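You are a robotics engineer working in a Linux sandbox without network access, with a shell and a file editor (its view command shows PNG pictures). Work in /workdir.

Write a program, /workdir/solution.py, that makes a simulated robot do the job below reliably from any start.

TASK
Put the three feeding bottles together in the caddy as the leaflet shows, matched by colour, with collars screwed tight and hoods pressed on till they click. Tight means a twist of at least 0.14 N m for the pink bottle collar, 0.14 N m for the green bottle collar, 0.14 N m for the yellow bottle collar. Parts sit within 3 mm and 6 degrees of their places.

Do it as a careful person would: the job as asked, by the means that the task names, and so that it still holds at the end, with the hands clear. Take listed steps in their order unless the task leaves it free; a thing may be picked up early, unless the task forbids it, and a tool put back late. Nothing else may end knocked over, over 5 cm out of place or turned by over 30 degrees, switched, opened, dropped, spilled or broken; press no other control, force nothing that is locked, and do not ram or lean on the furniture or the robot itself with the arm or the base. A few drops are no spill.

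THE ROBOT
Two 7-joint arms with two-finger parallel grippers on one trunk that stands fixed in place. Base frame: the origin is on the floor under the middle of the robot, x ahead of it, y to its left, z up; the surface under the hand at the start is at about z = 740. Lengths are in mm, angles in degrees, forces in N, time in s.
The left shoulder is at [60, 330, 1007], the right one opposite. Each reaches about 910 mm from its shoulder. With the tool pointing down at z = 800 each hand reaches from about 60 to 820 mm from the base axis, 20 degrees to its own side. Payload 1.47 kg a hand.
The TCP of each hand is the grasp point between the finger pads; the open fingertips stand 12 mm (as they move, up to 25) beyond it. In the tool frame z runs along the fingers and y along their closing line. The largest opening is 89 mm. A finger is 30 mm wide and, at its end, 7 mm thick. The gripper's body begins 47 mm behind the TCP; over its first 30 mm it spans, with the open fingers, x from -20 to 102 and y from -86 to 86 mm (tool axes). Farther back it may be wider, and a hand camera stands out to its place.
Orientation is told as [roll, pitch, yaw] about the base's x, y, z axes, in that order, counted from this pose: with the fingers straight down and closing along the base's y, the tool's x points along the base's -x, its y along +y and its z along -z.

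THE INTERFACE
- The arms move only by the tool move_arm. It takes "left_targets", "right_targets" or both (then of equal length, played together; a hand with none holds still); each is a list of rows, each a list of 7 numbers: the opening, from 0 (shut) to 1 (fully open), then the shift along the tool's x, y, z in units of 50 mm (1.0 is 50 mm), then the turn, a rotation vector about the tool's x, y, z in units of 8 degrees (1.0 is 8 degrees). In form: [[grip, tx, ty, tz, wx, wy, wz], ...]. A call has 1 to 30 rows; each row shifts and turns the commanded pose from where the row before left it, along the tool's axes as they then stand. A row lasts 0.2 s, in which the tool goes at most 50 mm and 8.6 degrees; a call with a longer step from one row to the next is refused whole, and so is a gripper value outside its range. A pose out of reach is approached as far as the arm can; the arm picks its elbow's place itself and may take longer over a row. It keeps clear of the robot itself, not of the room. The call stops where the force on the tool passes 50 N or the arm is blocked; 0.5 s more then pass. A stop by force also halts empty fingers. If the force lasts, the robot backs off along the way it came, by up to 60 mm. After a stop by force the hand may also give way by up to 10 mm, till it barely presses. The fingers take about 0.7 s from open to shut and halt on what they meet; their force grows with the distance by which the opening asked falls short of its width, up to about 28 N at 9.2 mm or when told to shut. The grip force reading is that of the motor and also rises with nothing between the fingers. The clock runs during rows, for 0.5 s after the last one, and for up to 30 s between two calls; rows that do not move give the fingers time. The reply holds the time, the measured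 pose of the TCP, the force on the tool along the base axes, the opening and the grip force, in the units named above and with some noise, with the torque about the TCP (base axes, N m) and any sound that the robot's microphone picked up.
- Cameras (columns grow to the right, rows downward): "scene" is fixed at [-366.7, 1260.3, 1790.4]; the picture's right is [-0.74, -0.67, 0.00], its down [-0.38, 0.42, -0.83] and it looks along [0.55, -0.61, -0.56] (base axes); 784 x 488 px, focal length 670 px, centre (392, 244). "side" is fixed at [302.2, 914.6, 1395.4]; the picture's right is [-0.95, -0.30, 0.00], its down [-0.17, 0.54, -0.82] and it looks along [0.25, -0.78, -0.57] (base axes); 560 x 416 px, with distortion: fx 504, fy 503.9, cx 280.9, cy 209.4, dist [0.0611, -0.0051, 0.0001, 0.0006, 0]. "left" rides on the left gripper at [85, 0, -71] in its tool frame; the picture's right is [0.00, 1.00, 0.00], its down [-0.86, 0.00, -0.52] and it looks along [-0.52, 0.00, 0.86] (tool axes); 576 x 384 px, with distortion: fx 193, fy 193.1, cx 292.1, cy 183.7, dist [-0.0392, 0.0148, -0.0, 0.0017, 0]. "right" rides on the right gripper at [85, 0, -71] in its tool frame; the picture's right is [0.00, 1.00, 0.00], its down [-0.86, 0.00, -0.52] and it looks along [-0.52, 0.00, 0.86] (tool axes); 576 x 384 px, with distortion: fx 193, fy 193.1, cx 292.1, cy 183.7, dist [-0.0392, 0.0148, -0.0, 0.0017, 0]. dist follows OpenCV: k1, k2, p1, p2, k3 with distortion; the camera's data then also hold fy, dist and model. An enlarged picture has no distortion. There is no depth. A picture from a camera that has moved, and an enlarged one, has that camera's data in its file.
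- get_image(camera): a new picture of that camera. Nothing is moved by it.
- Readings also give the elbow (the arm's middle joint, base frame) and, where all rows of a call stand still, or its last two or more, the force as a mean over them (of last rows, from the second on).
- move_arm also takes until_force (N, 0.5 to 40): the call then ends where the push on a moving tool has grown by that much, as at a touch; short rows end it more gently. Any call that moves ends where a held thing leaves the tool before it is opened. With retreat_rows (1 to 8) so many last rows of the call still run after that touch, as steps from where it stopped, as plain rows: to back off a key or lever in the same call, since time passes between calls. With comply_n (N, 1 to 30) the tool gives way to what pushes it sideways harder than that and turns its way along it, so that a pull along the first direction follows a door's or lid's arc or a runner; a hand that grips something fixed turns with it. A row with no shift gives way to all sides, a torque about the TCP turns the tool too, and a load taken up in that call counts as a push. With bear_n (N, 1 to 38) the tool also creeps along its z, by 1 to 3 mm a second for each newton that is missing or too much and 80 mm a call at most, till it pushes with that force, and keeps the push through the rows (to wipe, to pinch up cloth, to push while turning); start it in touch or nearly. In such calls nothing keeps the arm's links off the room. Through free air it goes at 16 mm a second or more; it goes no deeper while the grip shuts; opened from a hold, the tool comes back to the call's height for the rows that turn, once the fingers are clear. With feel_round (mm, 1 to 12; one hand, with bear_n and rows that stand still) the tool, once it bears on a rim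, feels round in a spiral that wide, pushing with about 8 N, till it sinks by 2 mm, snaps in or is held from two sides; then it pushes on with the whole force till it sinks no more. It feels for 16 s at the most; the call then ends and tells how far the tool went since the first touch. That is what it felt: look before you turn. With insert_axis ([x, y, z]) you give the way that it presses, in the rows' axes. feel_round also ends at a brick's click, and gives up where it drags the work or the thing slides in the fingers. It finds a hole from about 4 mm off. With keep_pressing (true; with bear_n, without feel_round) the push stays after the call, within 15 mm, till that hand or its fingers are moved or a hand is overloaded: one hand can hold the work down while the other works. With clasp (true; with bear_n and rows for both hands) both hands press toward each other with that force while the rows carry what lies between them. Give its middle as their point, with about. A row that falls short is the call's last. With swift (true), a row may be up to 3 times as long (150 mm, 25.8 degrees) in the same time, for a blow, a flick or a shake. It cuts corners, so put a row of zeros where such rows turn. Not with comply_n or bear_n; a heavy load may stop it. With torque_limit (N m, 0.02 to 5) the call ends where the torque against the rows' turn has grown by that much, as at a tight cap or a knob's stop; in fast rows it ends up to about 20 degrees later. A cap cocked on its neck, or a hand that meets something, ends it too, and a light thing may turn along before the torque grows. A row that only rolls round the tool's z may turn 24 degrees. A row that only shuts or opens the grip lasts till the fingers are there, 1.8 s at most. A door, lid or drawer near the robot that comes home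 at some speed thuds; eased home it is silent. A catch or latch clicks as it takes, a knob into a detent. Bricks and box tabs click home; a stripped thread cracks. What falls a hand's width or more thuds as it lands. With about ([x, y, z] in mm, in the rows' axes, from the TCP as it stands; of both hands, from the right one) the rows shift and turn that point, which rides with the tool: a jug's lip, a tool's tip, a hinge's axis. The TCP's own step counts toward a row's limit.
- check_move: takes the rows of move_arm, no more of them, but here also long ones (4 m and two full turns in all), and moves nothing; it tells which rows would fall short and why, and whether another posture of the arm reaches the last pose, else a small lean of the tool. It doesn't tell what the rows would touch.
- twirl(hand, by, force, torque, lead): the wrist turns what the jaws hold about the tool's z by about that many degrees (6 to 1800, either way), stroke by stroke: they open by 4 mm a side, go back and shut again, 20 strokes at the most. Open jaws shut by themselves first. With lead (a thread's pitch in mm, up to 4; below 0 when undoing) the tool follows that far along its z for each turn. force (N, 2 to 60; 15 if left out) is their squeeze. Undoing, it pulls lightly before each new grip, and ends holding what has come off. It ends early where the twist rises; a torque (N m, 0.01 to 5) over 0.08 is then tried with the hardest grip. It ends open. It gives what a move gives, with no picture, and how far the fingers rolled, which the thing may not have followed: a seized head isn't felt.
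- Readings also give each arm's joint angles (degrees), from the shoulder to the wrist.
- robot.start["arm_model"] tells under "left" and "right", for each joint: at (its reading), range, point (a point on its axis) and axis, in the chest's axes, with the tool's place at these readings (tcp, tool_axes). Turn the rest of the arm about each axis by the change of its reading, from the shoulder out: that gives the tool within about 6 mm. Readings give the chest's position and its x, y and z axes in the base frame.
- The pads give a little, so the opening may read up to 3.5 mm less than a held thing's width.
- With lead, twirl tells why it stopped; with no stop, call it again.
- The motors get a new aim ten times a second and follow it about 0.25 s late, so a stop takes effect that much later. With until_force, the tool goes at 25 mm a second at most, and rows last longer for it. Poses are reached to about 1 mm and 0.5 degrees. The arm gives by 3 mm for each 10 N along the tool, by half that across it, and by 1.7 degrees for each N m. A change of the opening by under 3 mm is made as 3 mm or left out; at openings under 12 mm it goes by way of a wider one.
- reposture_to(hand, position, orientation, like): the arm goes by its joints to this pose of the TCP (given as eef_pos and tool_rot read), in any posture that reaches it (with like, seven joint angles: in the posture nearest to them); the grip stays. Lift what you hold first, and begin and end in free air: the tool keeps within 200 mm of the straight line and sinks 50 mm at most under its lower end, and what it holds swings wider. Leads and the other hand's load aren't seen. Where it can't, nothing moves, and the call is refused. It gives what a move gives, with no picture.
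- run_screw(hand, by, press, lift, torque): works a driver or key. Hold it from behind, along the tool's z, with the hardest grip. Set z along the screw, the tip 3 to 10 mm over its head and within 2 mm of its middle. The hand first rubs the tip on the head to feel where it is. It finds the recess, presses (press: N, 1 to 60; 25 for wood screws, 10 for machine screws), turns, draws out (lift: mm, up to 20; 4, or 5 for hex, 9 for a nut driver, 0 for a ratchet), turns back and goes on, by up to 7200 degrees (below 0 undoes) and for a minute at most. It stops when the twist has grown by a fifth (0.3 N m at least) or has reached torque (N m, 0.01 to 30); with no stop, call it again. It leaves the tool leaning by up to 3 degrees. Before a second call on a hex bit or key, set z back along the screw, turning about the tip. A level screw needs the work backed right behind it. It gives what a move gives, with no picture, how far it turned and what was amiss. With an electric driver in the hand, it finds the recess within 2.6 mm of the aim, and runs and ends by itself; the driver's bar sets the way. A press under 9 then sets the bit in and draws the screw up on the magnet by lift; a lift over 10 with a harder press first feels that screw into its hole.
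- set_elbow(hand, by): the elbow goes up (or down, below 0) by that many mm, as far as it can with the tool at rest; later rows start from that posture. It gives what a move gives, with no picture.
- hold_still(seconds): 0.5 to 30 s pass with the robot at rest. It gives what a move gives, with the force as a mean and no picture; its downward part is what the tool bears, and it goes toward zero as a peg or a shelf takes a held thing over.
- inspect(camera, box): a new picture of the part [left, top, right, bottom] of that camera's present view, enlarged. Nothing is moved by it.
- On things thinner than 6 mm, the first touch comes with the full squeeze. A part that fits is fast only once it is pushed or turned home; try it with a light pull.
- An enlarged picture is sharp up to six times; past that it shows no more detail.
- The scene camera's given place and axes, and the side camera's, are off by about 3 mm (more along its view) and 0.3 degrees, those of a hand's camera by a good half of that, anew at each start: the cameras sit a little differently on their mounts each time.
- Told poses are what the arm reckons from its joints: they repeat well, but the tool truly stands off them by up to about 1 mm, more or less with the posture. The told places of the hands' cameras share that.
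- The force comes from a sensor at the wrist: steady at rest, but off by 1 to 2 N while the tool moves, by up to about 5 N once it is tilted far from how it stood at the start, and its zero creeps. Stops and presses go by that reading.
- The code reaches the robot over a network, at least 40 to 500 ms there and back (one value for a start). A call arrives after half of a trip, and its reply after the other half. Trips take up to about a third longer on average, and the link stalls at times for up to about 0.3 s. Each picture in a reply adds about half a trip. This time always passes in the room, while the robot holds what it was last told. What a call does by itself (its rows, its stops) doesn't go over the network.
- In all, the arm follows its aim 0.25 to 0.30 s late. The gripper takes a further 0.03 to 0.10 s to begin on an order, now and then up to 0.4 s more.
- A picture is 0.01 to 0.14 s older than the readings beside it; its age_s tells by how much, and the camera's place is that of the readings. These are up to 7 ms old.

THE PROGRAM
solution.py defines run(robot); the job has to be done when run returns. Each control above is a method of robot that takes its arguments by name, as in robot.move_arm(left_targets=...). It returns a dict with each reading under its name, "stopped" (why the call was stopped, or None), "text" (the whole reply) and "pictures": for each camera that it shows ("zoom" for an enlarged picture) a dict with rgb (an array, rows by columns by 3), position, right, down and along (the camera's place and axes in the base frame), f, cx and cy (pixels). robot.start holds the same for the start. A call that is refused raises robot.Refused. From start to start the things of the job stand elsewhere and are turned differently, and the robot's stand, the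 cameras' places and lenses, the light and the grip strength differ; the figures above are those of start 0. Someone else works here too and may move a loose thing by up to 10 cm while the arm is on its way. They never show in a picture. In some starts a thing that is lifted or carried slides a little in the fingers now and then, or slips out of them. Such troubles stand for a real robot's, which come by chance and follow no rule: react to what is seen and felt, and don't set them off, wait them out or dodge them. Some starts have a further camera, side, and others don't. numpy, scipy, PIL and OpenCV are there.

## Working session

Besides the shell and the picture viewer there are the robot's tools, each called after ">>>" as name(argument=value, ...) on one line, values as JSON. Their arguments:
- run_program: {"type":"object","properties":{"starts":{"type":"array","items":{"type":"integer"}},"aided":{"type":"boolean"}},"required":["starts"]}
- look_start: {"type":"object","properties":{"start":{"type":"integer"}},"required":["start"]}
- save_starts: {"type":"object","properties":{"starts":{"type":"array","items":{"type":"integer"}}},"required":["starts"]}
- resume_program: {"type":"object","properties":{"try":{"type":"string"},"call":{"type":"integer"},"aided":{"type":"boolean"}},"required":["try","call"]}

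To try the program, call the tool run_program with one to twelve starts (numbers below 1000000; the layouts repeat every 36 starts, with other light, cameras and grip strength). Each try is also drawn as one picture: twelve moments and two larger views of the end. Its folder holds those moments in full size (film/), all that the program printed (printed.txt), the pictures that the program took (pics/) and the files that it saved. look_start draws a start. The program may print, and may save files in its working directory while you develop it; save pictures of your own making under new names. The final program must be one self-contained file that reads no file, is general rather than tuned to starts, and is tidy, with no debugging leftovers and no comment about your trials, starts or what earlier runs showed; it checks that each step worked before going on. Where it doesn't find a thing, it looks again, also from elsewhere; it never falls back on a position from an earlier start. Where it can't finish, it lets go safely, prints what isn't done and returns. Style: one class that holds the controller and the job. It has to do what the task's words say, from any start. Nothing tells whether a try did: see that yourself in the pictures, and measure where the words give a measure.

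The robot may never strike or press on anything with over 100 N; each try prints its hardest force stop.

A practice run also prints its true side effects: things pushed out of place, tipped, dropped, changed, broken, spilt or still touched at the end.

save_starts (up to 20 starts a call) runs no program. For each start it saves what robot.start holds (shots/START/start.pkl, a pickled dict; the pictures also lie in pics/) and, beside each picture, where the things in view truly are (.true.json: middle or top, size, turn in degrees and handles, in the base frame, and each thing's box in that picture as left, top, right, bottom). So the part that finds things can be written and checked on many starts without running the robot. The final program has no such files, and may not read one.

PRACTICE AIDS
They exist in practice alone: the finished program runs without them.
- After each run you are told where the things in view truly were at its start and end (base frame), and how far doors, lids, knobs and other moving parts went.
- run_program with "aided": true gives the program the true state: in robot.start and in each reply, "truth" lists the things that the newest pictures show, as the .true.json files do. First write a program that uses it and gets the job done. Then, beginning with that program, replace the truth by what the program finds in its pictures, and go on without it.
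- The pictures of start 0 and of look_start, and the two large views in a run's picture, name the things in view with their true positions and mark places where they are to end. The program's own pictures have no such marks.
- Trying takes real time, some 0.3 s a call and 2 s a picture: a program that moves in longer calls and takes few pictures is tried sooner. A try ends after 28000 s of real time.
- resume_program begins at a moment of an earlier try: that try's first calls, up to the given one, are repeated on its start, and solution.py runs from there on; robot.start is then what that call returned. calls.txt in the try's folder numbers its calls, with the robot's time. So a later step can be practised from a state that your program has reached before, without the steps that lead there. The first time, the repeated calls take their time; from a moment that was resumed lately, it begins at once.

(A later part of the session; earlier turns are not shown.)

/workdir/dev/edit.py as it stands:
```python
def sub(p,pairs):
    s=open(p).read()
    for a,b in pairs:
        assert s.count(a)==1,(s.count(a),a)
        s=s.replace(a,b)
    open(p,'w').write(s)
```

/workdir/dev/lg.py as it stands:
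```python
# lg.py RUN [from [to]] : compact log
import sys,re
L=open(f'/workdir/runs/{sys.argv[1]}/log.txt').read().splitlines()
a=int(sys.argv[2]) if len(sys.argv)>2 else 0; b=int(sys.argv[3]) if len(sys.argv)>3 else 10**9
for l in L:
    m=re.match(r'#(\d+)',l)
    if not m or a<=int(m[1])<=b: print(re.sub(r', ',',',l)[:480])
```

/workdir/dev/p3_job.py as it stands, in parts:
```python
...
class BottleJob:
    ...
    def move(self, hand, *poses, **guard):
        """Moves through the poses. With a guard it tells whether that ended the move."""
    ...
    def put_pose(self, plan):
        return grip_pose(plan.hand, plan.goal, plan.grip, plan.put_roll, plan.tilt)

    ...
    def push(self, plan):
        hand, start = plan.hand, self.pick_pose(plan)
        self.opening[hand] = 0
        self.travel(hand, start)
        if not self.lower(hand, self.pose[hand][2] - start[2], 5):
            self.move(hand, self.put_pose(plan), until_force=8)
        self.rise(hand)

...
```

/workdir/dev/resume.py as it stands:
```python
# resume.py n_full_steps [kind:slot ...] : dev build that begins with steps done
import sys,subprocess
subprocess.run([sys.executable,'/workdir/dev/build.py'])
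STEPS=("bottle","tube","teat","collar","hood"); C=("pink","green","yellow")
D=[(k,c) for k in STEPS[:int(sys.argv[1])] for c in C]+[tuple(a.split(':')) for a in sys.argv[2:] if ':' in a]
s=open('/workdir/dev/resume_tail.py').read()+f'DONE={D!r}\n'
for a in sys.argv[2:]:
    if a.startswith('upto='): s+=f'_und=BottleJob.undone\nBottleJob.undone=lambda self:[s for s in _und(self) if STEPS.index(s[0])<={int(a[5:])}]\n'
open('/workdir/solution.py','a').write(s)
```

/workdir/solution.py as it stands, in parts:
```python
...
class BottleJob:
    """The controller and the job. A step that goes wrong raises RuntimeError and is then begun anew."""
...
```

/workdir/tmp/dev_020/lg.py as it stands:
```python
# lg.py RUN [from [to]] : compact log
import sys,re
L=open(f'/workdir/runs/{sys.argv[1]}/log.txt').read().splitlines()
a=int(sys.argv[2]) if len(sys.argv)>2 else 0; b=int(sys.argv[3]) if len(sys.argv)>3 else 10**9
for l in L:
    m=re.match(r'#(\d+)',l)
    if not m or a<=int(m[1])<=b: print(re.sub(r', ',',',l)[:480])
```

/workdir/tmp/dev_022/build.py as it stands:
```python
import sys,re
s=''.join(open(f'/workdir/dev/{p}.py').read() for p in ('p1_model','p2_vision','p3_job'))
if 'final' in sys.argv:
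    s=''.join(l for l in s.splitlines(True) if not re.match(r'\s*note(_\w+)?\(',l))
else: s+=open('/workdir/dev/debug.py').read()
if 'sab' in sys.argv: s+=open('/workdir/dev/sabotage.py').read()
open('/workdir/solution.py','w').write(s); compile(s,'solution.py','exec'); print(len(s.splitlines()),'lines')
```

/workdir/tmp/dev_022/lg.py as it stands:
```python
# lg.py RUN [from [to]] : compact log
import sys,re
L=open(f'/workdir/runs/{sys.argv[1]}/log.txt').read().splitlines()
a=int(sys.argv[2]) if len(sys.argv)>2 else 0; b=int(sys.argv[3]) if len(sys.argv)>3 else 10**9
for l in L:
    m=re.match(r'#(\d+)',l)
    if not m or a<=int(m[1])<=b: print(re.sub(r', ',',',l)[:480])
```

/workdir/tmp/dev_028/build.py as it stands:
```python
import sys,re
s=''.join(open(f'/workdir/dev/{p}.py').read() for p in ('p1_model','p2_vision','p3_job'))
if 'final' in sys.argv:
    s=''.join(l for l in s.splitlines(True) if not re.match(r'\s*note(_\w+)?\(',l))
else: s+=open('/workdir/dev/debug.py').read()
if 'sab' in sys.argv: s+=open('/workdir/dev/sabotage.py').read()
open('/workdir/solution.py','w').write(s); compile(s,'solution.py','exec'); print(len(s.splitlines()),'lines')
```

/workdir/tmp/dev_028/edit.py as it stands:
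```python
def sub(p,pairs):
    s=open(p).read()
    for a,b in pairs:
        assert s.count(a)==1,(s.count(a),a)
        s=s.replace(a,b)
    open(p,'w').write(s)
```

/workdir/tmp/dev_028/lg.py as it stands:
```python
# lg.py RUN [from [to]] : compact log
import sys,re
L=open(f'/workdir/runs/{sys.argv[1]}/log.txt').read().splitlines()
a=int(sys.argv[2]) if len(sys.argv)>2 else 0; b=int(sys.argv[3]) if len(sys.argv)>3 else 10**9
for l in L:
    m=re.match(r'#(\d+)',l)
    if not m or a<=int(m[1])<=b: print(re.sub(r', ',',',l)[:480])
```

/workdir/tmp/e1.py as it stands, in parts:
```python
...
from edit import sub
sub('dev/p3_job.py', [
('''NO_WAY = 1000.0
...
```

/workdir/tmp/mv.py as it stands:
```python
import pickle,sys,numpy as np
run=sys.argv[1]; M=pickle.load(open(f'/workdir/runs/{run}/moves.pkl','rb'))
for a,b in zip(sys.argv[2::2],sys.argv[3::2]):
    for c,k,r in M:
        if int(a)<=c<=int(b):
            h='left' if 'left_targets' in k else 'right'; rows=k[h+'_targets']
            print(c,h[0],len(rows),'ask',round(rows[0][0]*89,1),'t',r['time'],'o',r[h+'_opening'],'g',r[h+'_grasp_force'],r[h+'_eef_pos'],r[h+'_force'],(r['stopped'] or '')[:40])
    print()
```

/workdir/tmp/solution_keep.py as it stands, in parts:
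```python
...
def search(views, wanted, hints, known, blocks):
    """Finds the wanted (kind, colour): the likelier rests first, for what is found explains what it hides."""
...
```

```bash
cd /workdir; python dev/lg.py 032_start193 | grep -v "repost\|now\|rack\|leaf\|check_slot\|SURVEY\|turn" | cut -c1-170; python dev/lg.py 031_start185 | grep -v "repost\|now\|rack\|leaf\|check_slot\|SURVEY\|turn\|pick\|held" | cut -c1-170
```

```text
#11 mount left [-0.4,-0.7,-0.8]
#21 mount right [0.2,0.0,1.5]
#23 rings 0.26 [488.0,78.0,0.0] 357.00
#23       collar pink [394.0,83.0,868.0] tilt 11 to -153 ([(0.05,0),(0.0,89),(0.0,180)],0.85,11) ERR [-0.6,1.6,2.5] 14
#24 PLAN collar green -> green right 0 1.17 [398.1,-394.7,740.0] 0 [0.0,-0.0,-10.8] [0.0,0.0,43.6] t 920.40
#26   pick collar green [399.8,-394.0,740.0] d 1.87 0.84 1712 ERR [1.8,2.0,0.0] 0
#30   pick collar green [399.4,-394.8,740.0] d 0.96 0.90 1593 ERR [1.4,1.2,0.0] 0
#31 width 50.70 28.00 [-0.7,-0.3,-0.2]
#34   held collar d [0.0,0.0,0.3] tilt 0.10 0.89 0.89 1625 o 50.70 ERR [0.7,0.9,-0.4] 0
#34   place bottle green [489.9,79.1,746.0] d 2.17 0.74 605 ERR [-0.1,2.1,0.5] 0
#40   held collar d [0.0,0.0,0.8] tilt 0.10 0.73 0.73 1640 o 50.70 ERR [1.3,0.9,0.4] 0
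#41 touch [-0.2,0.7,10.6] [-0.2,0.1,-0.1]
#44 touch [1.6,0.3,8.6] [-0.1,0.2,-0.7]
#47 touch [1.0,1.2,8.3] [0.1,0.3,0.0]
#50 touch [-0.2,1.3,7.1] [-0.2,0.2,-0.2]
#53 touch [-1.1,0.3,4.9] [0.1,0.3,-0.4]
#56   place collar green [487.3,77.8,861.0] d 2.86 0.81 753 ERR [-2.7,-1.2,-4.0] 13
#56 screw right 0 193.58 -106.42
#58   go_to_work collar green [487.6,77.9,861.0] d 2.62 0.84 753 ERR [-2.4,-1.1,-4.0] 13
#64 PRINT Setback: the collar of the green bottle does not sit right
#90       collar pink [394.0,82.0,868.0] tilt 12 to -159 ([(0.05,0),(0.0,89),(0.0,180)],0.86,12) ERR [-0.8,1.6,2.6] 13
#90       collar green [488.0,77.0,867.0] tilt 18 to 83 ([(0.05,0),(0.0,89),(0.0,180)],0.83,18) ERR [-1.5,0.9,1.1] 14
#91 PLAN collar yellow -> yellow left 0 3.48 [466.3,-50.1,740.0] 0 [0.0,-0.0,-13.1] [0.0,-0.0,-26.2] t 1032.20
#93   pick collar yellow [466.7,-51.3,740.0] d 1.24 0.86 1705 ERR [-0.3,0.7,0.0] 0
#97   pick collar yellow [466.6,-51.5,740.0] d 0.24 0.91 1659 ERR [-0.4,0.5,0.0] 0
#98 width 50.10 27.90 [0.4,-0.1,-0.2]
#101   held collar d [0.0,0.0,0.9] tilt 0.28 0.78 0.80 1651 o 50.10 ERR [-0.0,1.0,0.4] 0
#101   place bottle yellow [583.3,74.8,746.0] d 1.84 0.78 611 ERR [-0.7,-0.2,0.5] 0
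#107   held collar d [0.0,0.0,0.5] tilt 0.36 0.75 0.76 1652 o 50.10 ERR [-0.5,0.7,-0.3] 0
#108 touch [0.6,0.6,0.6] [-1.4,-1.1,0.3]
#111   place collar yellow [583.2,75.3,861.0] d 0.48 0.91 753 ERR [-0.8,0.3,0.0] 0
#111 screw left 0 124.00 -176.00
#113   go_to_work collar yellow [583.3,75.6,861.0] d 0.76 0.91 754 ERR [-0.7,0.6,0.0] 0
#163 PLAN collar pink -> pink right 0 5.31 [394.2,82.4,867.9] 12 [12.0,4.4,20.2] [0.0,0.0,51.1] t 1199.00
#165   rests collar 12 -159 0.93 [(0.05,0,0),(0.0,89,0),(0.0,180,45)] (array([  -1.08,   1.89,-125.  ]),13)
#165   pick collar pink [397.3,82.9,867.9] d 3.08 0.93 820 ERR [1.2,2.1,2.6] 13
#169   pick collar pink [397.5,82.8,867.9] d 0.24 0.91 1616 ERR [1.4,2.1,2.6] 13
#170 width 50.10 28.00 [0.3,0.6,-0.3]
#173   held collar d [4.1,5.1,8.0] tilt 15.22 0.80 0.82 1681 o 50.10 ERR [1.3,2.6,2.3] 3
#173   place bottle pink [395.2,82.9,746.0] d 2.03 0.75 605 ERR [0.2,1.9,0.5] 0
#179   held collar d [0.0,0.0,2.6] tilt 0.33 0.68 0.69 1679 o 50.10 ERR [1.4,2.4,2.2] 3
#180 touch [0.4,0.6,6.8] [0.0,0.4,0.4]
#183 touch [2.3,-0.3,3.0] [0.2,0.6,1.0]
#186   place collar pink [395.5,83.0,861.0] d 0.40 0.92 754 ERR [-0.5,2.0,0.0] 0
#186 screw right 0 200.93 -99.07
#188   go_to_work collar pink [395.3,82.9,861.0] d 0.19 0.92 754 ERR [-0.7,1.9,0.0] 0
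#237 PLAN collar green -> ([436.0,-122.0,751.0],24) right 26 42.84 [488.1,76.8,866.6] 18 [0.9,7.6,83.3] [0.9,0.5,28.9] t 1321.90
#239   rests collar 18 83 0.91 [(0.05,0,0),(0.0,89,0),(0.0,180,45)] (array([  -2.65,  -1.21,-125.  ]),15)
#239   pick collar green [489.8,78.9,866.6] d 2.64 0.91 785 ERR [-0.9,2.0,1.1] 15
#243   pick collar green [489.9,78.9,866.6] d 0.15 0.90 1690 ERR [-0.7,2.0,1.1] 15
#245 width 50.40 27.80 [0.9,-0.6,0.9]
#274 PLAN collar green -> green left 0 1.61 [439.4,-119.5,740.0] 0 [0.0,-0.0,-64.8] [0.0,-0.0,-30.5] t 1382.70
#276   pick collar green [440.1,-119.9,740.0] d 0.79 0.83 1709 ERR [0.1,1.1,0.0] 0
#280   pick collar green [440.3,-119.9,740.0] d 0.22 0.92 1541 ERR [0.3,1.1,0.0] 0
#281 width 50.40 27.60 [-0.2,-0.4,-0.5]
#284   held collar d [0.0,0.0,0.6] tilt 0.14 0.87 0.90 1613 o 50.40 ERR [-0.4,0.1,-0.6] 0
#284   place bottle green [490.6,78.9,746.0] d 3.22 0.72 612 ERR [-0.4,0.9,0.5] 0
#290   held collar d [0.0,0.0,1.4] tilt 0.14 0.72 0.74 1603 o 50.40 ERR [-0.6,0.0,0.2] 0
#291 touch [0.8,0.3,9.3] [-2.5,-0.6,-0.7]
#294 touch [1.0,0.1,4.9] [-2.4,-0.8,-0.2]
#297   place collar green [488.8,80.4,861.0] d 2.37 0.81 752 ERR [-3.2,2.4,-5.0] 11
#297 screw left 0 119.75 -180.25
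#299   go_to_work collar green [488.6,80.4,861.0] d 2.55 0.82 751 ERR [-3.4,2.4,-5.0] 11
#305 PRINT Setback: the collar of the green bottle does not sit right
#328       collar green [488.0,79.0,868.0] tilt 11 to -8 ([(0.05,0),(0.0,89),(0.0,180)],0.82,11) ERR [-1.6,1.6,1.8] 11
#329 PLAN collar green -> green left 15 5.36 [488.4,78.9,868.0] 11 [3.0,-0.5,-8.6] [13.0,-7.5,-30.2] t 1472.00
#331   rests collar 11 -8 0.90 [(0.05,0,0),(0.0,89,0),(0.0,180,45)] (array([  -2.32,   1.75,-126.  ]),11)
#331   pick collar green [490.2,78.1,868.0] d 1.98 0.90 793 ERR [0.2,0.8,1.8] 11
#335   pick collar green [490.5,78.2,868.0] d 0.34 0.90 1717 ERR [0.5,0.9,1.8] 11
#336 width 51.20 28.00 [-0.4,0.3,0.3]
#339   held collar d [0.0,-0.0,-0.2] tilt 1.85 0.90 0.91 1541 o 51.20 ERR [0.2,0.4,1.2] 3
#339   place bottle green [490.3,78.5,746.0] d 2.54 0.65 423 ERR [-0.7,0.5,0.5] 0
#345   held collar d [0.0,0.0,-0.3] tilt 0.25 0.73 0.75 1629 o 51.20 ERR [0.2,0.2,2.4] 3
#346 touch [0.3,-0.1,3.4] [-2.8,-1.0,0.1]
#349   place collar green [490.4,78.9,861.0] d 0.45 0.92 746 ERR [-0.6,0.9,0.0] 0
#349 screw left 8 104.69 -165.31
#351   go_to_work collar green [490.3,78.7,861.0] d 0.21 0.92 731 ERR [-0.7,0.7,0.0] 0
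#432 PRINT All three bottles are put together.
#432 cpu 114.00
#11 mount left [-0.4,-0.8,-0.2]
#22 mount right [-1.3,-0.8,-4.3]
#24 rings 0.27 [616.0,142.0,0.0] 267.00
#24       collar pink [619.0,237.0,863.0] tilt 3 to 15 ([(0.05,0),(0.0,89),(0.0,180)],0.8,3) ERR [0.3,0.4,1.6] 0
#24 screw left 0 140.57 -159.43
#26   go_to_work collar pink [618.5,237.5,861.0] d 2.58 0.89 751 ERR [-0.5,0.5,0.0] 0
#72 PLAN collar yellow -> yellow left 0 0.00 [461.1,101.3,740.0] 0 [0.0,-0.0,-29.7] [0.0,-0.0,-27.2] t 740.20
#79 width 49.90 27.10 [-0.2,-0.1,-0.8]
#82   place bottle yellow [611.3,46.8,746.0] d 0.43 0.75 608 ERR [0.3,-0.2,0.5] 0
#88 touch [-0.0,-0.1,0.4] [0.3,-0.6,0.3]
#91   place collar yellow [611.2,46.5,861.0] d 0.41 0.91 754 ERR [0.2,0.5,0.0] 0
#91 screw left 0 122.82 -177.18
#93   go_to_work collar yellow [611.2,46.8,861.0] d 0.15 0.91 752 ERR [0.2,0.8,0.0] 0
#139 PLAN collar green -> green left 15 7.68 [427.0,-276.1,740.0] 0 [7.8,-12.8,-58.8] [14.2,-4.8,-18.7] t 855.80
#146 width 50.90 27.80 [-0.2,-0.0,-0.8]
#149   place bottle green [616.9,142.6,746.0] d 1.09 0.79 345 ERR [-0.1,0.6,0.5] 0
#153 touch [-0.1,-0.9,0.5] [0.4,-0.2,1.0]
#156   place collar green [617.2,141.9,861.0] d 0.77 0.92 749 ERR [0.2,0.9,0.0] 0
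#156 screw left 0 131.40 -168.60
#158   go_to_work collar green [616.8,142.1,861.0] d 0.58 0.92 753 ERR [-0.2,1.1,0.0] 0
#229 PRINT All three bottles are put together.
#229 cpu 20.87
```

```bash
cd /workdir && cat > tmp/touchstat.py <<'E'
import glob,re,numpy as np,collections,sys
kind=sys.argv[1]; n=0; first=[]
for f in sorted(glob.glob('runs/0[23][0-9]*/log.txt')+glob.glob('runs/01[6-9]*/log.txt')):
    cur=None; T=[]
    L=open(f).read().splitlines()
    for k,l in enumerate(L):
        m=re.search(r'PLAN (\w+)',l)
        if m: cur=m[1]; T=[]
        m=re.search(r'touch \[([^\]]*)\]',l)
        if m and cur==kind:
            T.append([float(x) for x in m[1].split(',')])
            if k+1>=len(L) or 'touch' not in L[k+1]:
                n+=1; first.append(T[0][2])
                if len(T)>1 or T[0][2]>float(sys.argv[2]):
                    nxt=next((x for x in L[k+1:k+9] if 'PRINT' in x),'')
                    print(f.split('/')[1],l.split()[0],[t[2] for t in T],re.sub(r'.*\] d','d',L[k+1])[:60],nxt[-30:])
print(n,np.percentile(first,[0,5,50,90,95,100]))
E
python tmp/touchstat.py collar 2.5 | cut -c1-200; python tmp/touchstat.py hood 3 | cut -c1-200;  python tmp/touchstat.py tube 2.5 | cut -c1-200; python tmp/touchstat.py teat 20 | tail -30 | cut -c1-160
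```

```text
022_start24 #359 [10.5, 9.4, 10.4, 10.8, 10.9, 9.2, 0.5] d 1.69 0.92 709 ERR [-0.4, 1.2, 0.0] 0 
022_start24 #443 [9.9, 10.0, 10.4, 10.1, 9.1, 2.8] d 0.98 0.92 709 ERR [-0.7, 1.1, 0.0] 0 
022_start24 #527 [10.0, 9.4, 10.4, 10.9, 10.3, 0.2] d 0.57 0.92 708 ERR [-1.1, 1.6, 0.0] 0 
022_start29 #467 [7.8, 0.7] d 1.77 0.92 693 ERR [0.2, -1.2, 0.0] 0 
022_start31 #445 [6.4, -3.7] d 0.97 0.92 690 ERR [-0.4, -0.5, 0.0] 0 
022_start31 #516 [10.0, 0.9] d 0.93 0.92 694 ERR [-0.4, -0.2, 0.0] 0 
022_start8 #298 [9.8, 4.0] d 1.11 0.93 709 ERR [-0.4, 1.3, 0.0] 0 
022_start8 #367 [10.0, 0.6] d 0.50 0.92 708 ERR [-1.1, 0.8, 0.0] 0 
022_start8 #545 [10.5, 0.2] d 1.02 0.93 740 ERR [-0.3, 0.6, 0.0] 0 
023_start14 #1243 [9.5, -0.1] d 1.24 0.92 711 ERR [0.1, -0.4, 0.0] 0 
023_start14 #1325 [7.3, 7.0, 0.4] d 1.10 0.85 707 ERR [-0.3, -1.2, 0.0] 0 
023_start14 #1403 [3.4] d 0.71 0.92 713 ERR [0.5, 0.6, 0.0] 0 
023_start6 #993 [9.4] #994    >> ['stops so far: 1, the hardest at 50 N'] 
023_start6 #996 [9.4, 0.4] #997    >> ['stops so far: 1, the hardest at 50 N'] 
023_start6 #1149 [10.5] #1150    >> ['stops so far: 1, the hardest at 50 N'] 
023_start6 #1152 [10.5, 10.0] #1153    >> ['stops so far: 1, the hardest at 50 N'] 
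023_start6 #1155 [10.5, 10.0, 9.5] #1156    >> ['stops so far: 1, the hardest at 50 N'] 
023_start6 #1158 [10.5, 10.0, 9.5, 8.3] #1159    >> ['stops so far: 1, the hardest at 50 N'] 
023_start6 #1161 [10.5, 10.0, 9.5, 8.3, 10.0] #1162    >> ['stops so far: 1, the hardest at 50 N'] 
023_start6 #1164 [10.5, 10.0, 9.5, 8.3, 10.0, 10.3] #1165    >> ['stops so far: 1, the hardest at 50 N'] 
023_start6 #1167 [10.5, 10.0, 9.5, 8.3, 10.0, 10.3, 10.7] #1168    >> ['stops so far: 1, the hardest at 50 N'] 
023_start6 #1170 [10.5, 10.0, 9.5, 8.3, 10.0, 10.3, 10.7, 5.8] #1171    >> ['stops so far: 1, the hardest at 50 N'] 
023_start7 #372 [10.5, 9.6, 10.4, 10.5, 10.3, 8.9, 8.1, 10.3, 10.1, 10.3, 10.5, 10.2, 8.7, 10.3, 9.2] #372 PRINT Setback: the collar of the green bottle does not  he green bottle does not go in
023_start7 #459 [10.6, 10.3, 10.2, 10.1, 10.0, 9.0, 9.9, 10.2, 10.8, 9.9, 9.7, 10.2, 9.5, 10.2, 2.6] d 1.37 0.93 711 ERR [-0.7, 0.5, 0.0] 0 
023_start7 #527 [3.5] d 0.66 0.92 692 ERR [-0.6, 1.2, 0.0] 0 
024_start127 #226 [3.2] d 0.72 0.90 751 
024_start127 #385 [9.6, 8.1, 8.0, 9.6, 9.9, 0.1] d 0.90 0.92 763 
024_start131 #304 [9.9, 0.5] d 0.34 0.93 752 
024_start133 #313 [5.5, 5.1, -2.9] d 0.85 0.92 754 
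024_start134 #228 [9.2, 3.6] d 1.10 0.92 754 
024_start138 #369 [3.8] d 0.55 0.91 746 
024_start142 #293 [3.5] d 0.21 0.93 750 
025_start146 #330 [9.5, 9.0, 0.3] d 1.01 0.93 781 
025_start147 #255 [7.1, 0.6] d 1.01 0.91 752 
025_start147 #326 [9.2, 9.3, 3.0] d 0.51 0.92 753 
025_start155 #339 [9.7, 9.3, 7.8, 1.4] d 1.93 0.90 747 
025_start155 #428 [10.5, 10.5, 10.2, 8.9, 1.2] d 1.14 0.90 781 
025_start166 #290 [8.8, 0.2] d 0.64 0.92 753 
025_start172 #268 [10.8, 9.6, 9.0, 8.6, 8.5, 8.5, 8.2, 1.7] d 1.32 0.92 757 
025_start172 #342 [7.6, 0.1] d 0.59 0.91 763 
025_start179 #407 [10.3, 10.7, 0.8] d 1.73 0.92 753 
028_start186 #603 [7.3, -0.1] d 0.84 0.92 750 ERR [0.6, 0.2, 0.0] 0 
028_start189 #293 [8.2, 0.4] d 0.70 0.90 757 ERR [-0.5, 0.0, 0.0] 0 
028_start190 #570 [7.9, 3.4] d 0.56 0.92 749 ERR [0.3, -0.3, 0.0] 0 
028_start192 #282 [9.1, 9.6, 9.3, 6.8, 5.1] d 1.33 0.92 750 ERR [0.0, 0.7, 0.0] 0 
028_start192 #359 [8.3, 0.1] d 0.58 0.93 755 ERR [0.6, 0.3, 0.0] 0 
028_start193 #463 [3.5] d 3.08 0.77 753 ERR [-2.3, 1.3, -5.0] 13 pink bottle does not sit right
028_start195 #465 [10.6, 9.3, 0.6] d 0.70 0.93 750 ERR [1.4, -1.6, 0.0] 0 
032_start193 #53 [10.6, 8.6, 8.3, 7.1, 4.9] d 2.86 0.81 753 ERR [-2.7, -1.2, -4.0] 13 reen bottle does not sit right
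032_start193 #183 [6.8, 3.0] d 0.40 0.92 754 ERR [-0.5, 2.0, 0.0] 0 
032_start193 #294 [9.3, 4.9] d 2.37 0.81 752 ERR [-3.2, 2.4, -5.0] 11 reen bottle does not sit right
032_start193 #346 [3.4] d 0.45 0.92 746 ERR [-0.6, 0.9, 0.0] 0 
112 [ 0.1    0.255  0.75  10.5   10.5   10.8  ]
022_start24 #606 [4.6, 3.9, 5.5, 5.7, -0.6] d 2.60 0.85 2313 ERR [0.5, 2.3, 0.0] 0 
024_start131 #442 [6.3, 0.3] d 2.55 0.84 2286 
91 [-6.3  -0.85 -0.5  -0.2   0.    6.3 ]
022_start31 #232 [4.3, 4.0, 4.3, 4.6, 4.4, 4.2, 4.2, 4.2, 3.9, 4.5, 4.7, 4.2, 4.0, 4.5, 3.9] d 1.15 0.95 1144 ERR [-1.5, -0.7, 0.2] 0  fingers have not got the tube
025_start175 #174 [5.5, 5.5, 5.4, 5.4, 5.4, 5.5, 5.6, 5.5, 5.6, 5.9, 5.6, 5.5, 5.6, 5.2, 5.5, 5.6, 5.9, 5.5] d 0.31 0.95 1141 
028_start195 #183 [5.6, 1.1] d 2.51 0.94 1199 ERR [1.0, -1.4, 0.2] 0 
123 [-8.4  -0.29  0.1   1.18  1.59  5.6 ]
022_start12 #291 [13.1, 10.9] d 1.09 0.94 976 ERR [-1.1, 0.9, 0.5] 0 has slipped out of the fingers
022_start12 #347 [12.3, 9.7] d 1.17 0.94 997 ERR [-1.1, 0.8, 0.5] 0 t is in sight and within reach
022_start24 #277 [12.7, 12.2, 10.3] d 1.68 0.93 978 ERR [-1.0, 1.0, 0.5] 0 
022_start24 #300 [12.9, 10.3] d 0.84 0.95 950 ERR [-0.7, 1.7, 0.5] 0 
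022_start31 #308 [12.3, -0.4] d 0.99 0.94 981 ERR [-0.5, -0.2, 0.5] 0 
023_start14 #770 [15.1, 15.1, 14.1, 13.4, 13.7, 13.7, 14.2, 12.1, 11.3] d 2.62 0.82 976 ERR [1.0, -6.5, -1.5] 21 
023_start6 #786 [15.5, 13.9, 13.8, 13.2, 13.0, 13.5, 6.4] d 2.76 0.83 978 ERR [-0.2, 0.9, -4.5] 16 NT Setback: dropped on purpose
023_start7 #288 [12.2, 10.3] d 1.25 0.94 975 ERR [-1.1, 0.3, 0.5] 0 
023_start7 #310 [12.5, -0.6] d 0.55 0.93 979 ERR [-0.4, 1.0, 0.5] 0 
024_start133 #192 [12.4, -0.7] d 1.02 0.95 949 
024_start140 #211 [12.3, -0.5] d 1.39 0.95 927 
025_start144 #201 [12.5, -1.2] d 0.60 0.95 913 ck: a teat is not where it was
025_start144 #273 [12.8, 9.8] d 0.39 0.94 901 
025_start148 #198 [12.9, -0.5] d 0.44 0.95 953 
025_start148 #222 [12.4, 10.0] d 1.88 0.95 952 
025_start162 #171 [12.8, 0.4] d 0.80 0.95 948 ck: a teat is not where it was
025_start175 #267 [12.1, 4.7] d 0.60 0.96 907 
028_start188 #430 [12.1, -0.7] d 1.92 0.95 906 ERR [1.3, -0.5, 0.5] 0 
028_start192 #247 [12.2, -0.4] d 0.97 0.95 891 ERR [0.6, 1.1, 0.5] 0 
028_start193 #442 [13.1, 10.5] d 2.13 0.95 950 ERR [-1.1, -1.5, 0.5] 0 
030_start188 #42 [12.3, -0.7] d 1.61 0.95 903 ERR [1.0, -0.7, 0.5] 0 
115 [-2.2   8.01 11.   12.4  12.83 15.5 ]
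```

```bash
cd /workdir && python dev/resume.py 2 teat:pink teat:green upto=2 && cat >> solution.py <<'E'
_plans = BottleJob.plans
def plans(self, kind, slots):
    if self.detours[self.push] < 2:
        yield from map(self.plans_to_push, [t for t in self.things if not t.slot and t.kind == kind])
    else:
        raise SystemExit
    yield from _plans(self, kind, slots)
BottleJob.plans = plans
AWKWARD = 999
E
sed -n '/^def run/,$p' dev/debug.py | head -30
```

```text
1640 lines
def run(robot):
    global print
    real = print
    print = lambda *a: (note("PRINT", *a), real(*a))
    t0 = time.process_time()
    try:
        LOG.job = BottleJob(Spy(robot))
        LOG.job.run()
    except Exception:
        note(traceback.format_exc()); real(traceback.format_exc()[-600:])
    note("cpu", time.process_time() - t0)
    open("log.txt", "w").write("\n".join(LOG.lines) + "\n")
    pickle.dump(LOG.pics, open("looks.pkl", "wb"))
    pickle.dump(LOG.surveys, open("surveys.pkl", "wb"))
    pickle.dump(LOG.moves, open("moves.pkl", "wb"))
```

```bash
cd /workdir && sed -i 's/        raise SystemExit/        raise ValueError/' solution.py && tail -12 solution.py
```

```text
DONE=[('bottle', 'pink'), ('bottle', 'green'), ('bottle', 'yellow'), ('tube', 'pink'), ('tube', 'green'), ('tube', 'yellow'), ('teat', 'pink'), ('teat', 'green')]
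_und=BottleJob.undone
BottleJob.undone=lambda self:[s for s in _und(self) if STEPS.index(s[0])<=2]
_plans = BottleJob.plans
def plans(self, kind, slots):
    if self.detours[self.push] < 2:
        yield from map(self.plans_to_push, [t for t in self.things if not t.slot and t.kind == kind])
    else:
        raise ValueError
    yield from _plans(self, kind, slots)
BottleJob.plans = plans
AWKWARD = 999
```

>>> resume_program(try="028_start188", call=433, aided=true)

```text
start 188: the program ran to its end; ended at 985 s after 79 calls; force stops 0; side effects: none; picture: runs/033_start188/film.png
truly, at the start (base frame, mm): bottle caddy middle [588.0, -13.0, 755.0], turned 13.0 degrees; pink feeding bottle middle [720.0, 328.0, 800.0], turned 169.0 degrees; vent tube middle [809.0, -39.0, 773.0], turned -117.0 degrees; teat middle [668.0, -198.0, 761.0], turned -92.0 degrees; green feeding bottle middle [700.0, 109.0, 800.0], turned 150.0 degrees; vent tube middle [478.0, -457.0, 773.0], turned -29.0 degrees; teat middle [466.0, -126.0, 761.0], turned 92.0 degrees; yellow feeding bottle middle [785.0, 150.0, 800.0], turned -101.0 degrees; vent tube middle [846.0, -221.0, 773.0], turned 125.0 degrees; teat middle [775.0, -381.0, 761.0], turned 88.0 degrees; pink bottle collar middle [620.0, -325.0, 750.0], turned -136.0 degrees; pink bottle hood middle [572.0, 345.0, 765.0], turned 47.0 degrees; green bottle collar middle [506.0, -341.0, 750.0], turned -38.0 degrees; green bottle hood middle [539.0, 169.0, 765.0], turned 156.0 degrees; yellow bottle collar middle [561.0, -164.0, 750.0], turned 175.0 degrees; yellow bottle hood middle [480.0, 279.0, 765.0], turned 146.0 degrees
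truly, at the end (base frame, mm): bottle caddy middle [588.0, -13.0, 755.0], turned 13.0 degrees; pink feeding bottle middle [497.0, -35.0, 806.0], turned 129.0 degrees; vent tube middle [589.0, -13.0, 850.0], turned -107.0 degrees; teat middle [497.0, -36.0, 890.0], turned -80.0 degrees; green feeding bottle middle [588.0, -13.0, 806.0], turned 135.0 degrees; vent tube middle [497.0, -36.0, 850.0], turned 21.0 degrees; teat middle [574.0, -94.0, 751.0], turned -104.0 degrees; yellow feeding bottle middle [682.0, 9.0, 806.0], turned -98.0 degrees; vent tube middle [682.0, 10.0, 850.0], turned -153.0 degrees; teat middle [590.0, -14.0, 890.0], turned 78.0 degrees; pink bottle collar middle [620.0, -325.0, 750.0], turned -136.0 degrees; pink bottle hood middle [572.0, 345.0, 765.0], turned 47.0 degrees; green bottle collar middle [506.0, -341.0, 750.0], turned -38.0 degrees; green bottle hood middle [539.0, 169.0, 765.0], turned 156.0 degrees; yellow bottle collar middle [561.0, -164.0, 750.0], turned 175.0 degrees; yellow bottle hood middle [480.0, 279.0, 765.0], turned 146.0 degrees
Traceback (most recent call last):
  File "solution.py", line 1633, in run
    LOG.job.run()
    ~~~~~~~~~~~^^
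  File "solution.py", line 1494, in run
    self.work()
    ~~~~~~~~~^^
  File "solution.py", line 1471, in work
    plan = self.choose(kind, slots)
  File "solution.py", line 1173, in choose
    plan = next(filter(self.within_reach, self.ranked_plans(kind, slots)), None)
  File "solution.py", line 1166, in ranked_plans
    for plans in self.plans(kind, slots):
                 ~~~~~~~~~~^^^^^^^^^^^^^
  File "solution.py", line 1669, in plans
    raise ValueError
ValueError
```

```bash
cd /workdir && python dev/lg.py 033_start188 | grep "PLAN\|tilt\|PRINT" | cut -c1-170; grep -n "PUSH" runs/033_start188/log.txt | cut -c1-10; python tmp/mv.py 033_start188 24 32 52 60; ls runs/033_start188/film
```

```text
#24       teat yellow [563.0,-103.0,758.0] tilt 109 to 159 ([(0.69,0),(0.82,109)],0.82,109) ERR [-0.1,-0.9,0.7] 108
#25 PLAN teat yellow -> ([578.0,-116.0,740.0],0) rightPUSH -12 237.86 [509.0,-104.3,740.0] 0 [2.1,11.8,-100.0] [2.1,11.8,-100.0] t 844.60
#51       teat yellow [577.0,-106.0,758.0] tilt 109 to 154 ([(0.69,0),(0.83,109)],0.84,109) ERR [0.1,-1.1,0.7] 108
#52 PLAN teat yellow -> ([592.0,-119.0,740.0],0) rightPUSH -25 300.79 [523.2,-107.1,740.0] 0 [4.3,24.6,-100.0] [4.3,24.6,-100.0] t 911.40
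#79       teat yellow [593.0,-104.0,758.0] tilt 109 to 156 ([(0.67,0),(0.81,109)],0.81,109) ERR [0.8,-1.8,0.7] 108
15:#25 PLA
25:#52 PLA
26 r 19 ask 0.0 t 868.2 o 0.0 g 22.6 [509.6, -101.7, 964.9] [0.2, -0.8, 0.3] 
27 r 25 ask 0.0 t 876.6 o 0.0 g 23.0 [510.0, -103.1, 773.1] [0.4, -0.1, 0.4] 
28 r 9 ask 0.0 t 878.8 o 0.0 g 22.5 [538.0, -107.3, 773.3] [0.5, -0.7, 0.5] stopped in row 5 (right hand): the force
29 r 5 ask 0.0 t 880.5 o 0.0 g 22.9 [537.3, -106.9, 964.5] [0.4, -0.7, -0.3] 
30 r 1 ask 70.0 t 882.0 o 70.1 g 0.1 [537.4, -106.8, 964.9] [0.2, -0.5, 0.1] 
31 r 19 ask 89.0 t 886.5 o 89.0 g 0.0 [380.5, -500.4, 1069.1] [0.4, -0.5, 0.6] 
32 l 2 ask 89.0 t 887.5 o 89.0 g 0.0 [379.6, 499.8, 1069.6] [0.0, -0.5, -0.4] 

53 r 20 ask 0.0 t 935.7 o 0.0 g 22.7 [522.7, -107.6, 966.2] [0.4, -0.9, 0.2] 
54 r 25 ask 0.0 t 944.1 o 0.0 g 22.8 [523.3, -106.0, 773.9] [0.7, -0.5, 0.0] 
55 r 9 ask 0.0 t 946.6 o 0.0 g 22.3 [558.8, -112.4, 774.3] [0.5, -0.7, 0.2] stopped in row 6 (right hand): the force
56 r 5 ask 0.0 t 948.4 o 0.0 g 22.9 [557.9, -113.2, 966.0] [0.7, -0.7, -0.2] 
57 r 1 ask 70.0 t 949.9 o 70.1 g 0.0 [557.9, -113.2, 965.9] [1.0, -0.9, 0.0] 
58 r 20 ask 89.0 t 954.6 o 89.0 g 0.0 [379.8, -499.7, 1069.1] [0.5, -0.5, 0.3] 
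59 l 2 ask 89.0 t 955.7 o 89.0 g 0.1 [380.1, 500.6, 1069.7] [0.3, -0.3, -0.4] 
60 l 3 ask 89.0 t 957.1 o 89.0 g 0.0 [401.7, 384.5, 1069.7] [0.2, -0.4, -0.3] 

00_0s.png
01_41s.png
02_90s.png
03_130s.png
04_163s.png
05_231s.png
06_302s.png
07_440s.png
08_544s.png
09_753s.png
10_882s.png
11_985s.png
```

```bash
cd /workdir && python - <<'E'
import sys; sys.path.insert(0,'dev')
from edit import sub
sub('dev/p3_job.py', [('self.move(hand, self.put_pose(plan), until_force=8)','self.move(hand, self.put_pose(plan), until_force=14)')])
E
python dev/build.py final && awk 'length>120 {print FNR": "length": "$0}' solution.py | cut -c1-175; python -m pyflakes solution.py 2>&1 | head; grep -n "note" solution.py
```

```text
1488 lines
43: 123: PLAN = np.stack(np.meshgrid(np.arange(200.0, 1200, CELL), np.arange(-700.0, 700, CELL), [0.0], indexing="ij"), -1)[:, :, 0]
297: 122:     return ((view.maps[colour] > 0.5) & view.clear & (cv2.dilate(taken, np.ones((5, 5), np.uint8)) == 0)).astype(np.uint8)
380: 123:     for stage, enough in (("standing", 0.72), ("standing", 0.66), ("hinted", 0.55), ("resting", 0.62), ("anywhere", 0.48)):
388: 124:             if score > max(enough, 0.77 * doubtful) and (thing.kind, thing.colour) in wanted and stands_alone(thing, found):
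554: 131:     return np.array([[opening / WIDE_OPEN, *(a.T @ (q - p)[:3] / 50), *(Rotation.from_matrix(a.T @ b).as_rotvec(degrees=True) / 8)]
586: 121:         balls.append((x, side * ((1 - k) * (free / 2 + 14) + k * (52 + 0.36 * free)), (1 - k) * (tip - 58) - k * 54, 13))
648: 121:     if max(spans) > 638 or min(spans) < 185 or (centres[:, 2] - radii * np.where(radii > 8, 1.3, 1)).min() < TABLE + 0.5:
664: 121:     return {roll: grip_cost(hand, thing, grip, roll, tilt, around, lifting) for roll in first + np.arange(-180, 180, 15)}
762: 123:             self.reply = self.listen(self.robot.move_arm(**{hand + "_targets": rows_of(leg, self.opening[hand])}, **guard))
865: 122:                                                      orientation=list(self.reply[hand + "_tool_rot"]), like=PARKED_JOINTS)
894: 122:         caddy = [block(np.mean(rings, 0), bearing(rings[2] - rings[0]), box_corners(272, 82, CADDY_TOP))] if rings else []
961: 125:             if best[0] < 350 * (1 + bool(self.held)) and 185 < stretch(hand, there) < 638 and self.room_at(hand, there) > 20:
1023: 126:             if (top.kind, part.kind, part.colour) == ("teat", "collar", slot) and abs(part.foot[2] - SEATS["collar"] + 3) < 7:
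1024: 126:                 part.foot, part.turn, part.slot = np.append(top.foot[:2], min(part.foot[2], SEATS["collar"])), np.eye(3), slot
1059: 126:         others = [t for t in self.things if t is not thing and t.kind != "ring" and not (slot and self.slot_under(t) == slot)]
1075: 122:         picks = [self.picks(part, grip, (1,) if upright(part) else (1, -1)) if tilt_of(part.turn[:, 2]) < steepest else {}
1120: 126:             plans.append(self.new_plan(self.drag, part, altered(part, foot=part.foot + shift), grip, hold, (0, pick[1]), put))
1177: 121:         over_pick, over_put = raised(hand, pick, self.ceiling(), plan.part), raised(hand, put, self.ceiling(), plan.goal)
1227: 121:         ways = [[*frame[:, 0], 0, 0, 0], [*frame[:, 2], 0, 0, 0], [0, 0, 0, *frame[:, 1] * 2]] if any_way else SHIFTS[2:]
1291: 121:         The height of a part that was lying or has slid is not known as well: if it gets no deeper anywhere, it is in."""
1335: 122:             runs = (list(run) for _, run in itertools.groupby(sorted(costs), lambda roll: costs[roll] < costs[best] + 14))
1379: 144:             stopped = self.move(hand, *[shifted(grip_pose(hand, collar, SCREW_GRIP, roll - angle, tilt), give - UP * THREAD_PITCH * angle / 360)
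python3.13: No module named pyflakes
```

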